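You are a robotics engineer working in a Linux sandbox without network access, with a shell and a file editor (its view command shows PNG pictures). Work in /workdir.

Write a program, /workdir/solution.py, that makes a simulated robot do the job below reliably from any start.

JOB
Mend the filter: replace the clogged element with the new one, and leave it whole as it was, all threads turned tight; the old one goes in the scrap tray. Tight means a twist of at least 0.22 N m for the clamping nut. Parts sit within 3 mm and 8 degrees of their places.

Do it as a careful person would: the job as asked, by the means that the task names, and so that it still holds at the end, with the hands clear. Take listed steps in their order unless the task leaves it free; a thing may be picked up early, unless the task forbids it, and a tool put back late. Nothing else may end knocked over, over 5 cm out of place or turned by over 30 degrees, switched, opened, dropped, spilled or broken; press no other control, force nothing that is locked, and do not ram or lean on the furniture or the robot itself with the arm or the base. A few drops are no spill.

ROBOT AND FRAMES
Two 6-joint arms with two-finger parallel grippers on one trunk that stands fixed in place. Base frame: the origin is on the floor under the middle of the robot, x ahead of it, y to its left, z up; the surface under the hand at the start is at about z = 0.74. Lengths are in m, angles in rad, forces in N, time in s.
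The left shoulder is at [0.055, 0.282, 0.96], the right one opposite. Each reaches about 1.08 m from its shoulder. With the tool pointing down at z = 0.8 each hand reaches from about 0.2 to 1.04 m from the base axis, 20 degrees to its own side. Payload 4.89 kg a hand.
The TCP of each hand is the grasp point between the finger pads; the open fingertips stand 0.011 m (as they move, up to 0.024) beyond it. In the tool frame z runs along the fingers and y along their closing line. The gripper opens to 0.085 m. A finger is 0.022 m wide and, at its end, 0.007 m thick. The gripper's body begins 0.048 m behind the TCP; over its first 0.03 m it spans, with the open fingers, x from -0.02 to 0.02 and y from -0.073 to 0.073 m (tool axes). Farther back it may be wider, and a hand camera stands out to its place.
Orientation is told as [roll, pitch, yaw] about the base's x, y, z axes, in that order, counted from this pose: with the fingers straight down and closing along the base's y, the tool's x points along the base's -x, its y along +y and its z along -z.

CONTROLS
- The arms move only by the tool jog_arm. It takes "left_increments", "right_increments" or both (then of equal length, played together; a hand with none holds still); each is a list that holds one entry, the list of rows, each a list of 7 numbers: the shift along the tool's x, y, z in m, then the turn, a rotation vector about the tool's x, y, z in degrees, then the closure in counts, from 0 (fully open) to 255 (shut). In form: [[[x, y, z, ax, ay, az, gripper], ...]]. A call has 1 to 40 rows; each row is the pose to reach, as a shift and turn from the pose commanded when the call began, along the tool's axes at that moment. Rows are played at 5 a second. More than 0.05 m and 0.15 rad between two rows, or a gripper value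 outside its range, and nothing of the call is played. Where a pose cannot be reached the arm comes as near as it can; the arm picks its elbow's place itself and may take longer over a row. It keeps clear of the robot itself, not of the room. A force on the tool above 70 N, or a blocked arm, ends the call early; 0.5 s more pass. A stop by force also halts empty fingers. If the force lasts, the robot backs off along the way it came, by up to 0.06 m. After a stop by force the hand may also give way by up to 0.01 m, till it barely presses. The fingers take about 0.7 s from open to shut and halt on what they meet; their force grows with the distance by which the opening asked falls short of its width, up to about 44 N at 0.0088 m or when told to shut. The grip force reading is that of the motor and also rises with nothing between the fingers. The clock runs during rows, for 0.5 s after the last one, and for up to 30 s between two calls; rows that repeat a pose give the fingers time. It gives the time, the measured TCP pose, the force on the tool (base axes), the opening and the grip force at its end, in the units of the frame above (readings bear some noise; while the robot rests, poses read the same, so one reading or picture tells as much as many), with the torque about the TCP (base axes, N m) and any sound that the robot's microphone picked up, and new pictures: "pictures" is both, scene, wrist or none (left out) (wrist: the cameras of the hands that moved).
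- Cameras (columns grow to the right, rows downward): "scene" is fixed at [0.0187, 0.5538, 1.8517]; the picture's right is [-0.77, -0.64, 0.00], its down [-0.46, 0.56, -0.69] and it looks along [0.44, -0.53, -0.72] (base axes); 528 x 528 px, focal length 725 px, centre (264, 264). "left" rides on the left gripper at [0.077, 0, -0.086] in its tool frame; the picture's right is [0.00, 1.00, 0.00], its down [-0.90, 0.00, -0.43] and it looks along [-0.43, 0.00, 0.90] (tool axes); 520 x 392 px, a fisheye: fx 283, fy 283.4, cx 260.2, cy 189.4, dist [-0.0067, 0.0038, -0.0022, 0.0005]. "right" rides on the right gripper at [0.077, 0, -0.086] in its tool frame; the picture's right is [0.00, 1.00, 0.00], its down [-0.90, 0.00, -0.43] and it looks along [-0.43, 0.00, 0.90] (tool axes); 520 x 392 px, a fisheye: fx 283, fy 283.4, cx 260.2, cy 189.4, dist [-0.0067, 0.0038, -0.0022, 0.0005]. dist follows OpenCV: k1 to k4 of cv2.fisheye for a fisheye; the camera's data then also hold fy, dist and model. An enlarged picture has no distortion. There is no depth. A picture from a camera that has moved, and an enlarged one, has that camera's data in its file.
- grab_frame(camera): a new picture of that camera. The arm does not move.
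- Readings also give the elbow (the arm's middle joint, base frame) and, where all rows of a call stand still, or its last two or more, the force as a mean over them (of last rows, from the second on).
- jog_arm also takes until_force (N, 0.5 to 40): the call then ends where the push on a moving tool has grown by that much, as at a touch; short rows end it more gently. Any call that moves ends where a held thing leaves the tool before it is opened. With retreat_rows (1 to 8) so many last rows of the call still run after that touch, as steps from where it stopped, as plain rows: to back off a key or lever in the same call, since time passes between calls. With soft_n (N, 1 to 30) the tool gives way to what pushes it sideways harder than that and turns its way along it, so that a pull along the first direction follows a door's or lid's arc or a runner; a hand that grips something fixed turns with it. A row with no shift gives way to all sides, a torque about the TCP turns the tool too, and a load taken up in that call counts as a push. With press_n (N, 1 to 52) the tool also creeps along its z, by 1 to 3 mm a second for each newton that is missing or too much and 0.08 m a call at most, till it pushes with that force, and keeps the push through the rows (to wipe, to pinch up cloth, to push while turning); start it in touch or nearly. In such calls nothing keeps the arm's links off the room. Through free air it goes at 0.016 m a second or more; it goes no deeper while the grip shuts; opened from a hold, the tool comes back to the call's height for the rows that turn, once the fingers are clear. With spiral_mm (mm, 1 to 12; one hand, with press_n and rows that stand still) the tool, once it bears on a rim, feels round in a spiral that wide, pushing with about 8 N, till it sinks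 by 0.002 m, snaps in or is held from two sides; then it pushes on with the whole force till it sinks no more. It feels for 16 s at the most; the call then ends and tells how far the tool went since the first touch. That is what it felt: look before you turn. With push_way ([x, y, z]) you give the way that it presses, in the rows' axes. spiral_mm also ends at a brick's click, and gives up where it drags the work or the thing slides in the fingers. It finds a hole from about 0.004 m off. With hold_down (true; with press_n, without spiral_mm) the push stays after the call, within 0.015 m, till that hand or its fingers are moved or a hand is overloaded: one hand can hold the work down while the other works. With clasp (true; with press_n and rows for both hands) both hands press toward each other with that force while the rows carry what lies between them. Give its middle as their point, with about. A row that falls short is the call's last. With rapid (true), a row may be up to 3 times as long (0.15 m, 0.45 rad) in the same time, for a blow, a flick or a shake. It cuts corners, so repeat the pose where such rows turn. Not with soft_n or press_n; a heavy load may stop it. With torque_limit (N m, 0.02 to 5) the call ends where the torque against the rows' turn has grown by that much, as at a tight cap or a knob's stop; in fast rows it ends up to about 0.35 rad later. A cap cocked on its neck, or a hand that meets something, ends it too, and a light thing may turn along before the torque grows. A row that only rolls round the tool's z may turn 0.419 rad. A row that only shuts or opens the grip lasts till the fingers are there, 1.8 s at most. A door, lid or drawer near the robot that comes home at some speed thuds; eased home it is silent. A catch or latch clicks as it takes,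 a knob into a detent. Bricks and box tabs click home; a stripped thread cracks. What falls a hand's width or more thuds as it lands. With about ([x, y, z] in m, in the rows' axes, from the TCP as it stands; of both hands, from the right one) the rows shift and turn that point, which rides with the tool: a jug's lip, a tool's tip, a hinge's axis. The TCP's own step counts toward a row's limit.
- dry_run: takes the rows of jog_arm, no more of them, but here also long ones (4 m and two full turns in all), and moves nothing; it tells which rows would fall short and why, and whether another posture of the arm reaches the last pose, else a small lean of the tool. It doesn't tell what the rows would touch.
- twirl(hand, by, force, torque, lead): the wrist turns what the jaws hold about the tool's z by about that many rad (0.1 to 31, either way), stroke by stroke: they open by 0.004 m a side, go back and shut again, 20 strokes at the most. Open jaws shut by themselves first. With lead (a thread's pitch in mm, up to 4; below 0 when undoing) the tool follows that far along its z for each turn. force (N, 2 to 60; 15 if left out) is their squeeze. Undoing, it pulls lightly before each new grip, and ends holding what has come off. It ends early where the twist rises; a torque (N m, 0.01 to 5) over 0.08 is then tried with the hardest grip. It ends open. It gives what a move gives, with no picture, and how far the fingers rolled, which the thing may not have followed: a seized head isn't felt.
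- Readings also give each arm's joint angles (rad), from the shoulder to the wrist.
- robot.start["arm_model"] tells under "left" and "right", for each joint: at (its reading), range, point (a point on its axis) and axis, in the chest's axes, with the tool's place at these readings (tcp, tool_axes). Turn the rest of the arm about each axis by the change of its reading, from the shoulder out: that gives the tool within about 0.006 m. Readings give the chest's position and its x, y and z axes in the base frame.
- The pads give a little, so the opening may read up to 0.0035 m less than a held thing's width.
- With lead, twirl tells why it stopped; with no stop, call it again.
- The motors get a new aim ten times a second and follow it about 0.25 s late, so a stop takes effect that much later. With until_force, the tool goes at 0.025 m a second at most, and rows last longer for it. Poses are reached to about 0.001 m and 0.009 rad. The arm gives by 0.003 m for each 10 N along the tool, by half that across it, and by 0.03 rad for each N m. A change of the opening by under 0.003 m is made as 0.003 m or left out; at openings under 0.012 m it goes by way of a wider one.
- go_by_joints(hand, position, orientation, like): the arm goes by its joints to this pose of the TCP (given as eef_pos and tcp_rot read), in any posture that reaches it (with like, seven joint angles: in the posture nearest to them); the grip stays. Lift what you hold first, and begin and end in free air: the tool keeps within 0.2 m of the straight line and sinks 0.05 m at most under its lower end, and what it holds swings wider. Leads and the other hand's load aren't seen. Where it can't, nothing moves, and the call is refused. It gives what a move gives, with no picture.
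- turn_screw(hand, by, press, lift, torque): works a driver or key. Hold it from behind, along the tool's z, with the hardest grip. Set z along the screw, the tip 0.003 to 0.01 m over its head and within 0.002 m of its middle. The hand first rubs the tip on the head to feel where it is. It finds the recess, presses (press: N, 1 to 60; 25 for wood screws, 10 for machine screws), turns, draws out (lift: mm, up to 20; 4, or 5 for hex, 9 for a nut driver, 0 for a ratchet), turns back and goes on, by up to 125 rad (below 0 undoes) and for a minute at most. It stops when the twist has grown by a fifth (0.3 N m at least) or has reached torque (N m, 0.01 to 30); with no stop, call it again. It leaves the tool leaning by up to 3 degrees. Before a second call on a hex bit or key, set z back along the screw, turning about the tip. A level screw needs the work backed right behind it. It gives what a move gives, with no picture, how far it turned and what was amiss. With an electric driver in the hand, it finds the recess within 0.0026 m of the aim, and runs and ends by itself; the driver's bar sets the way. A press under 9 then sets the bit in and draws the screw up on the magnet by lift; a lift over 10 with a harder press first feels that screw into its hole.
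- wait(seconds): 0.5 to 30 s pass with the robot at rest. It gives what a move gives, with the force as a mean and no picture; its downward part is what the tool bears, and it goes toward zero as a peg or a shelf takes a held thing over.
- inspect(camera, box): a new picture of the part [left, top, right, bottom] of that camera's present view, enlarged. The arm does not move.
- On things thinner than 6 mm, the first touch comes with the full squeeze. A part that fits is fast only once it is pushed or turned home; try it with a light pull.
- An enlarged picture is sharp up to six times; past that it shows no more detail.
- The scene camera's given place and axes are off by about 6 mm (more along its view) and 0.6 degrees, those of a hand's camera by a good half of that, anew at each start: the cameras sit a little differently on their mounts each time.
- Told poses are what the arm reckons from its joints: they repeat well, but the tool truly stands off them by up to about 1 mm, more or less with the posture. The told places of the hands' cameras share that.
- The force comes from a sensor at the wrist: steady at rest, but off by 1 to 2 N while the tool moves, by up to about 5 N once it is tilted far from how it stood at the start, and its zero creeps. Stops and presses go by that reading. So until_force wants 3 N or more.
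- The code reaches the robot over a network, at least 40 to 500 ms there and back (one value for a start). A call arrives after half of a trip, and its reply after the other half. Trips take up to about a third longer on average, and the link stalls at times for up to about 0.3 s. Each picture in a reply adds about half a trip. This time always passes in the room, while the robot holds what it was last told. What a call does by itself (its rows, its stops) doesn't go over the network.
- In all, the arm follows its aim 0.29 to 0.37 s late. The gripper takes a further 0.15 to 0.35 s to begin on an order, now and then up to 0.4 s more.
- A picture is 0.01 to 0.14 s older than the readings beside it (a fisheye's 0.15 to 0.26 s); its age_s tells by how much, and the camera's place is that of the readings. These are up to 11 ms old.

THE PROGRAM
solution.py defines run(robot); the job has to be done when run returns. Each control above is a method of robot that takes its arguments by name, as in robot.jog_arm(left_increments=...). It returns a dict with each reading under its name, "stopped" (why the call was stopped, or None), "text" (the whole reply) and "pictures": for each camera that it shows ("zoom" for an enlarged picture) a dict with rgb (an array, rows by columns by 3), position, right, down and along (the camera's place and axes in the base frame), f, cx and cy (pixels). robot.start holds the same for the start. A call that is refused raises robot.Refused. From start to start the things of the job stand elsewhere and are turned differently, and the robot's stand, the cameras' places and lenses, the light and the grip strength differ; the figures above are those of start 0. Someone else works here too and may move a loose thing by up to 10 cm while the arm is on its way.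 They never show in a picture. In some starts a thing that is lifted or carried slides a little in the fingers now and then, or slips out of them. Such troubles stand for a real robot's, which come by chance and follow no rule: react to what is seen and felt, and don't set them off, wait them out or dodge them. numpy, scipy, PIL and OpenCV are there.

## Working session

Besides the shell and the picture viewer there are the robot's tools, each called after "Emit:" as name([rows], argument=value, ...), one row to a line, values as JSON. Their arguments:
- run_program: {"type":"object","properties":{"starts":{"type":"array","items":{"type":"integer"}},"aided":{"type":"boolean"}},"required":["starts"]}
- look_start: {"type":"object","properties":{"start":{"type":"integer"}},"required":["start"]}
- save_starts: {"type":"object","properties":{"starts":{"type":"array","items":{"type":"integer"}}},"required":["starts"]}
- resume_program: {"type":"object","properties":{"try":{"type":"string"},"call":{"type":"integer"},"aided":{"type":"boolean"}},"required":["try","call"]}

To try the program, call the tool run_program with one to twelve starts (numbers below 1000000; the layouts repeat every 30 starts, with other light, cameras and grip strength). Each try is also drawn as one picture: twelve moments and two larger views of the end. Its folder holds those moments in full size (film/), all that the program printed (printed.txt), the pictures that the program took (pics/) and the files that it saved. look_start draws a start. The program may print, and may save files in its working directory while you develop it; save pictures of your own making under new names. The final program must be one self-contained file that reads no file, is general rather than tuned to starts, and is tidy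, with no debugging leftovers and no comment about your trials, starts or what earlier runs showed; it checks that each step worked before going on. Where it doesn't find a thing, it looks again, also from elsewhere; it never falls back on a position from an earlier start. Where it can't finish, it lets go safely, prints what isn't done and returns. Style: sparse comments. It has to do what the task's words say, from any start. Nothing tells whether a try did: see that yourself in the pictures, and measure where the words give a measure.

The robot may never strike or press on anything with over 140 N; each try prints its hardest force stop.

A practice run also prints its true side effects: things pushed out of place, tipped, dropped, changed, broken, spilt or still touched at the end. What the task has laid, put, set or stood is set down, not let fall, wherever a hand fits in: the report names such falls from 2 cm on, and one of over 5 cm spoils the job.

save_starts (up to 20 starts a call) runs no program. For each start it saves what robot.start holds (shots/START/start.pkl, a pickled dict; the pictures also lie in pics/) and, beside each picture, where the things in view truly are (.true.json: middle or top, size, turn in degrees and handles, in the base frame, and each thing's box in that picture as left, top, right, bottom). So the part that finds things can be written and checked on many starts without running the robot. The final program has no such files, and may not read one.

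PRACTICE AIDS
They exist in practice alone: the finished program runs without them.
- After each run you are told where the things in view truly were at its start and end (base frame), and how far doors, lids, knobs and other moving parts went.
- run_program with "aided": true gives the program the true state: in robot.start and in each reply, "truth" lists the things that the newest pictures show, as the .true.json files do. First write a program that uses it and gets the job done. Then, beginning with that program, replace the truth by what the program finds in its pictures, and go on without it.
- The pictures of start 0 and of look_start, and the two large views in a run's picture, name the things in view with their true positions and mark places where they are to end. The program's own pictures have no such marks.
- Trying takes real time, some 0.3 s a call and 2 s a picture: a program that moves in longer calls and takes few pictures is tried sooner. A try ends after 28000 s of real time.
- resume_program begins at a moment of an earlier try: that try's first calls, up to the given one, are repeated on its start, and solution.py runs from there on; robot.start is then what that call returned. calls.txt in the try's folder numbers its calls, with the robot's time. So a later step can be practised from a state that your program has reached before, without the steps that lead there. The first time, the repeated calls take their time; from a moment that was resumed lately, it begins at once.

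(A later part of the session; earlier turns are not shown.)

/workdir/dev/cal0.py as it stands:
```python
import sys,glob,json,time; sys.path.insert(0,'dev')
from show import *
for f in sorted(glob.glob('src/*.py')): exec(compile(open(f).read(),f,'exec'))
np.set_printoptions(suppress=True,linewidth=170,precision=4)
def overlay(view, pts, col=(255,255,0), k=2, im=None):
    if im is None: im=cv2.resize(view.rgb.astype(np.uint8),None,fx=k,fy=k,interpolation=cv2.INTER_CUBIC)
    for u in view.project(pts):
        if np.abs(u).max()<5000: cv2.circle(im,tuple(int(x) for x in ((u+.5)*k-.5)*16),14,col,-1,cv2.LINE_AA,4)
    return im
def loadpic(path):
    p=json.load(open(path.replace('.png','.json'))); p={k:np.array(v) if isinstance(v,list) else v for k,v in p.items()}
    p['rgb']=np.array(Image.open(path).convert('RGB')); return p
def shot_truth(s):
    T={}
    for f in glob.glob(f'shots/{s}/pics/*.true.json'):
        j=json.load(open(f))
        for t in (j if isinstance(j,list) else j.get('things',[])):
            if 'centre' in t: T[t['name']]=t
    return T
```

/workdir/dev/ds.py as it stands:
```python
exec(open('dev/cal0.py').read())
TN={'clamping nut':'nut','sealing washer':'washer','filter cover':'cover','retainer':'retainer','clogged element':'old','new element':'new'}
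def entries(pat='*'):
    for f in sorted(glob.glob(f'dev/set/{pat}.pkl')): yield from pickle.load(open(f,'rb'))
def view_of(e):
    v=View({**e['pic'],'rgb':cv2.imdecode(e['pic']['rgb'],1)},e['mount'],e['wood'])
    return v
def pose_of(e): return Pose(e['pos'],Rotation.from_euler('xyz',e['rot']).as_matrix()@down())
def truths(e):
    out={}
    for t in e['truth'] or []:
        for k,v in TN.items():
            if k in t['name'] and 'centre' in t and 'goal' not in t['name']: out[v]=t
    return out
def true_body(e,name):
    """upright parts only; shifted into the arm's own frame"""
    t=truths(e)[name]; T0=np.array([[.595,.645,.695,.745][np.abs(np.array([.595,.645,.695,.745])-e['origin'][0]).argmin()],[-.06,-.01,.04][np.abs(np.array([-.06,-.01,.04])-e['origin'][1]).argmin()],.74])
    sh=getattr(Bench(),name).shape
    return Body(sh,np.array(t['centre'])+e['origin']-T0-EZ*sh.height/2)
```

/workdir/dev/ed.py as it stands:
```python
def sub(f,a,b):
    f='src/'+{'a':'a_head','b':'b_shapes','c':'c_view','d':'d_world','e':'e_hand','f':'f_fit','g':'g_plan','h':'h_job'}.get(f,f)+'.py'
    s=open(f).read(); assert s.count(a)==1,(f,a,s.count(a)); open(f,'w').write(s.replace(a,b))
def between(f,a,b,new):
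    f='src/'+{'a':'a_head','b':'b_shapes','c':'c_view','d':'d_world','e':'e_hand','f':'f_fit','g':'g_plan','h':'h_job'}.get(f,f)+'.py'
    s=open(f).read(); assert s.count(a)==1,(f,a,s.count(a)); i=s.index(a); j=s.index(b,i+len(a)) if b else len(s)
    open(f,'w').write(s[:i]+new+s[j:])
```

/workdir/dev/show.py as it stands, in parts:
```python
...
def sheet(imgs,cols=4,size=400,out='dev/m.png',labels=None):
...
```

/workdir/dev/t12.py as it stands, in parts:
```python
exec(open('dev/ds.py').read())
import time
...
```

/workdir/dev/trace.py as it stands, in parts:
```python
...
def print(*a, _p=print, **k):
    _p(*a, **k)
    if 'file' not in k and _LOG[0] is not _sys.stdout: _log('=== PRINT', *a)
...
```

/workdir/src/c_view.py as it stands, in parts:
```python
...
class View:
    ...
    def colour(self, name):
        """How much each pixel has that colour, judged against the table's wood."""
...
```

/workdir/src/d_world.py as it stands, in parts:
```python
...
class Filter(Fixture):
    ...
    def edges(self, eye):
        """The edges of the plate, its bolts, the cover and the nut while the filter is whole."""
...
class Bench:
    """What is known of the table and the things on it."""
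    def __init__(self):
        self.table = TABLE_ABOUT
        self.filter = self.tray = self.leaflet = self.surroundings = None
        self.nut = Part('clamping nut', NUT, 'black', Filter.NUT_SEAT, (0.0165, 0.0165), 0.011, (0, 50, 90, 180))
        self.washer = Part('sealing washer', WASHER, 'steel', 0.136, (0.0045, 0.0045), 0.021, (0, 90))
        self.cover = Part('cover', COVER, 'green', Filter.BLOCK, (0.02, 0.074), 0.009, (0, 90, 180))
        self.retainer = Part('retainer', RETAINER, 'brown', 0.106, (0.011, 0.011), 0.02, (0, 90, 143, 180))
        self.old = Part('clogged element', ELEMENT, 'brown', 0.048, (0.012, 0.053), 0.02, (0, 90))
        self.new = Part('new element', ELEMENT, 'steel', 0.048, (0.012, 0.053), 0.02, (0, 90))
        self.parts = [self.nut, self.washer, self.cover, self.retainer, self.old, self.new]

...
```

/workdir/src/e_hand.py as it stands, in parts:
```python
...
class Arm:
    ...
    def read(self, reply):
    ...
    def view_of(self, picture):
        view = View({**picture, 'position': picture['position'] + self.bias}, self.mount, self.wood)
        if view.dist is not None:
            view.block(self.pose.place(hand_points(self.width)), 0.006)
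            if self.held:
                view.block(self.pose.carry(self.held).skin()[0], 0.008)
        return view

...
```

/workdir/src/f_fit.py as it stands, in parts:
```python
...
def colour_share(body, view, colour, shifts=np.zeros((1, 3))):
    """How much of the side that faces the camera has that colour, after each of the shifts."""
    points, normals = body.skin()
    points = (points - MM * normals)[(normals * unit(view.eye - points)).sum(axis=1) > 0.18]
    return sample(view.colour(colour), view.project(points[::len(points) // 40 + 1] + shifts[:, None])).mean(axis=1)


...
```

```bash
cd /workdir && tail -8 src/d_world.py; head -4 src/e_hand.py; sed -i "/^sub('f',\"points = points/d; s|between('d','    def bears(self','\\\\n\\\\n# ------',|between('d','    def bears(self',None,|" /tmp/e.py && python3 /tmp/e.py; tail -c 300 src/d_world.py; cat > /tmp/t.py <<'EOF'
exec(open('dev/ds.py').read())
B=Bench(); ims=[]
for e in entries('02[23]*'):
    if e['kind']!='inspect' or not e['ctx']: continue
    for p,name in zip(B.parts,('nut','washer','cover','retainer','old','new')):
        if '> fit '+p.name in e['ctx'][2] and name in truths(e):
            v=view_of(e); b=true_body(e,name); c=colour_share(b,v,p.colour)[0]
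            if c<.36:
                print(e['run'],e['n'],name,e['ctx'][0][:30],b.middle.round(3),round(c,2))
                if len(ims)<12: ims+=[overlay(v,b.edges(v.eye)[0][::3],k=1),np.dstack([v.colour(p.colour)]*3)*255]
sheet(ims,6,200)
EOF
python3 /tmp/t.py
```

```text
    def bears(self, body, part):
        """Whether a body could rest like that: on something, and in nothing."""
        points = body.skin()[0]
        gap = min(self.distance(points, but=part).min(), body.lowest() - self.table)
        return -0.005 < gap < 0.005


# ---------------------------------------------------------------- the arms


def fingertip(width):
"""Whether a body could rest like that: on something, and not sunk in the table or the filter."""
        points = body.skin()[0]
        gap = min(self.filter.distance(points).min(), body.lowest() - self.table)
        return gap > -0.005 and min(gap, self.distance(points, but=part).min()) < 0.005
022_start0 127 new === bring new element put_on [0.669 0.113 0.772] 0.27
022_start0 133 new === bring new element put_on [ 0.594 -0.01   0.958] 0.34
022_start13 32 new === find new element None [0.507 0.003 0.772] 0.35
022_start13 131 new === bring new element put_on [0.507 0.003 0.772] 0.34
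022_start20 32 new === find new element None [0.674 0.13  0.772] 0.0
022_start29 32 new === find new element None [0.655 0.183 0.772] 0.0
022_start29 36 new === find new element None [0.655 0.183 0.772] 0.0
022_start9 31 new === find new element None [0.492 0.047 0.772] 0.0
022_start9 129 new === bring new element put_on [0.493 0.047 0.772] 0.36
023_start16 31 new === find new element None [0.569 0.186 0.772] 0.34
023_start16 123 new === bring new element put_on [0.569 0.186 0.772] 0.35
023_start29 65 washer === bring sealing washer park [ 0.346 -0.018  0.774] 0.34
023_start29 187 washer === bring sealing washer put_o [0.596 0.042 0.929] 0.34
023_start4 66 washer === bring sealing washer park [0.426 0.099 0.775] 0.03
023_start4 183 washer === bring sealing washer put_o [0.596 0.038 0.932] 0.14
023_start7 31 new === find new element None [0.558 0.29  0.772] 0.35
023_start7 128 new === bring new element put_on [0.558 0.29  0.772] 0.31
023_start8 67 washer === bring sealing washer park [0.396 0.02  0.775] 0.34
```

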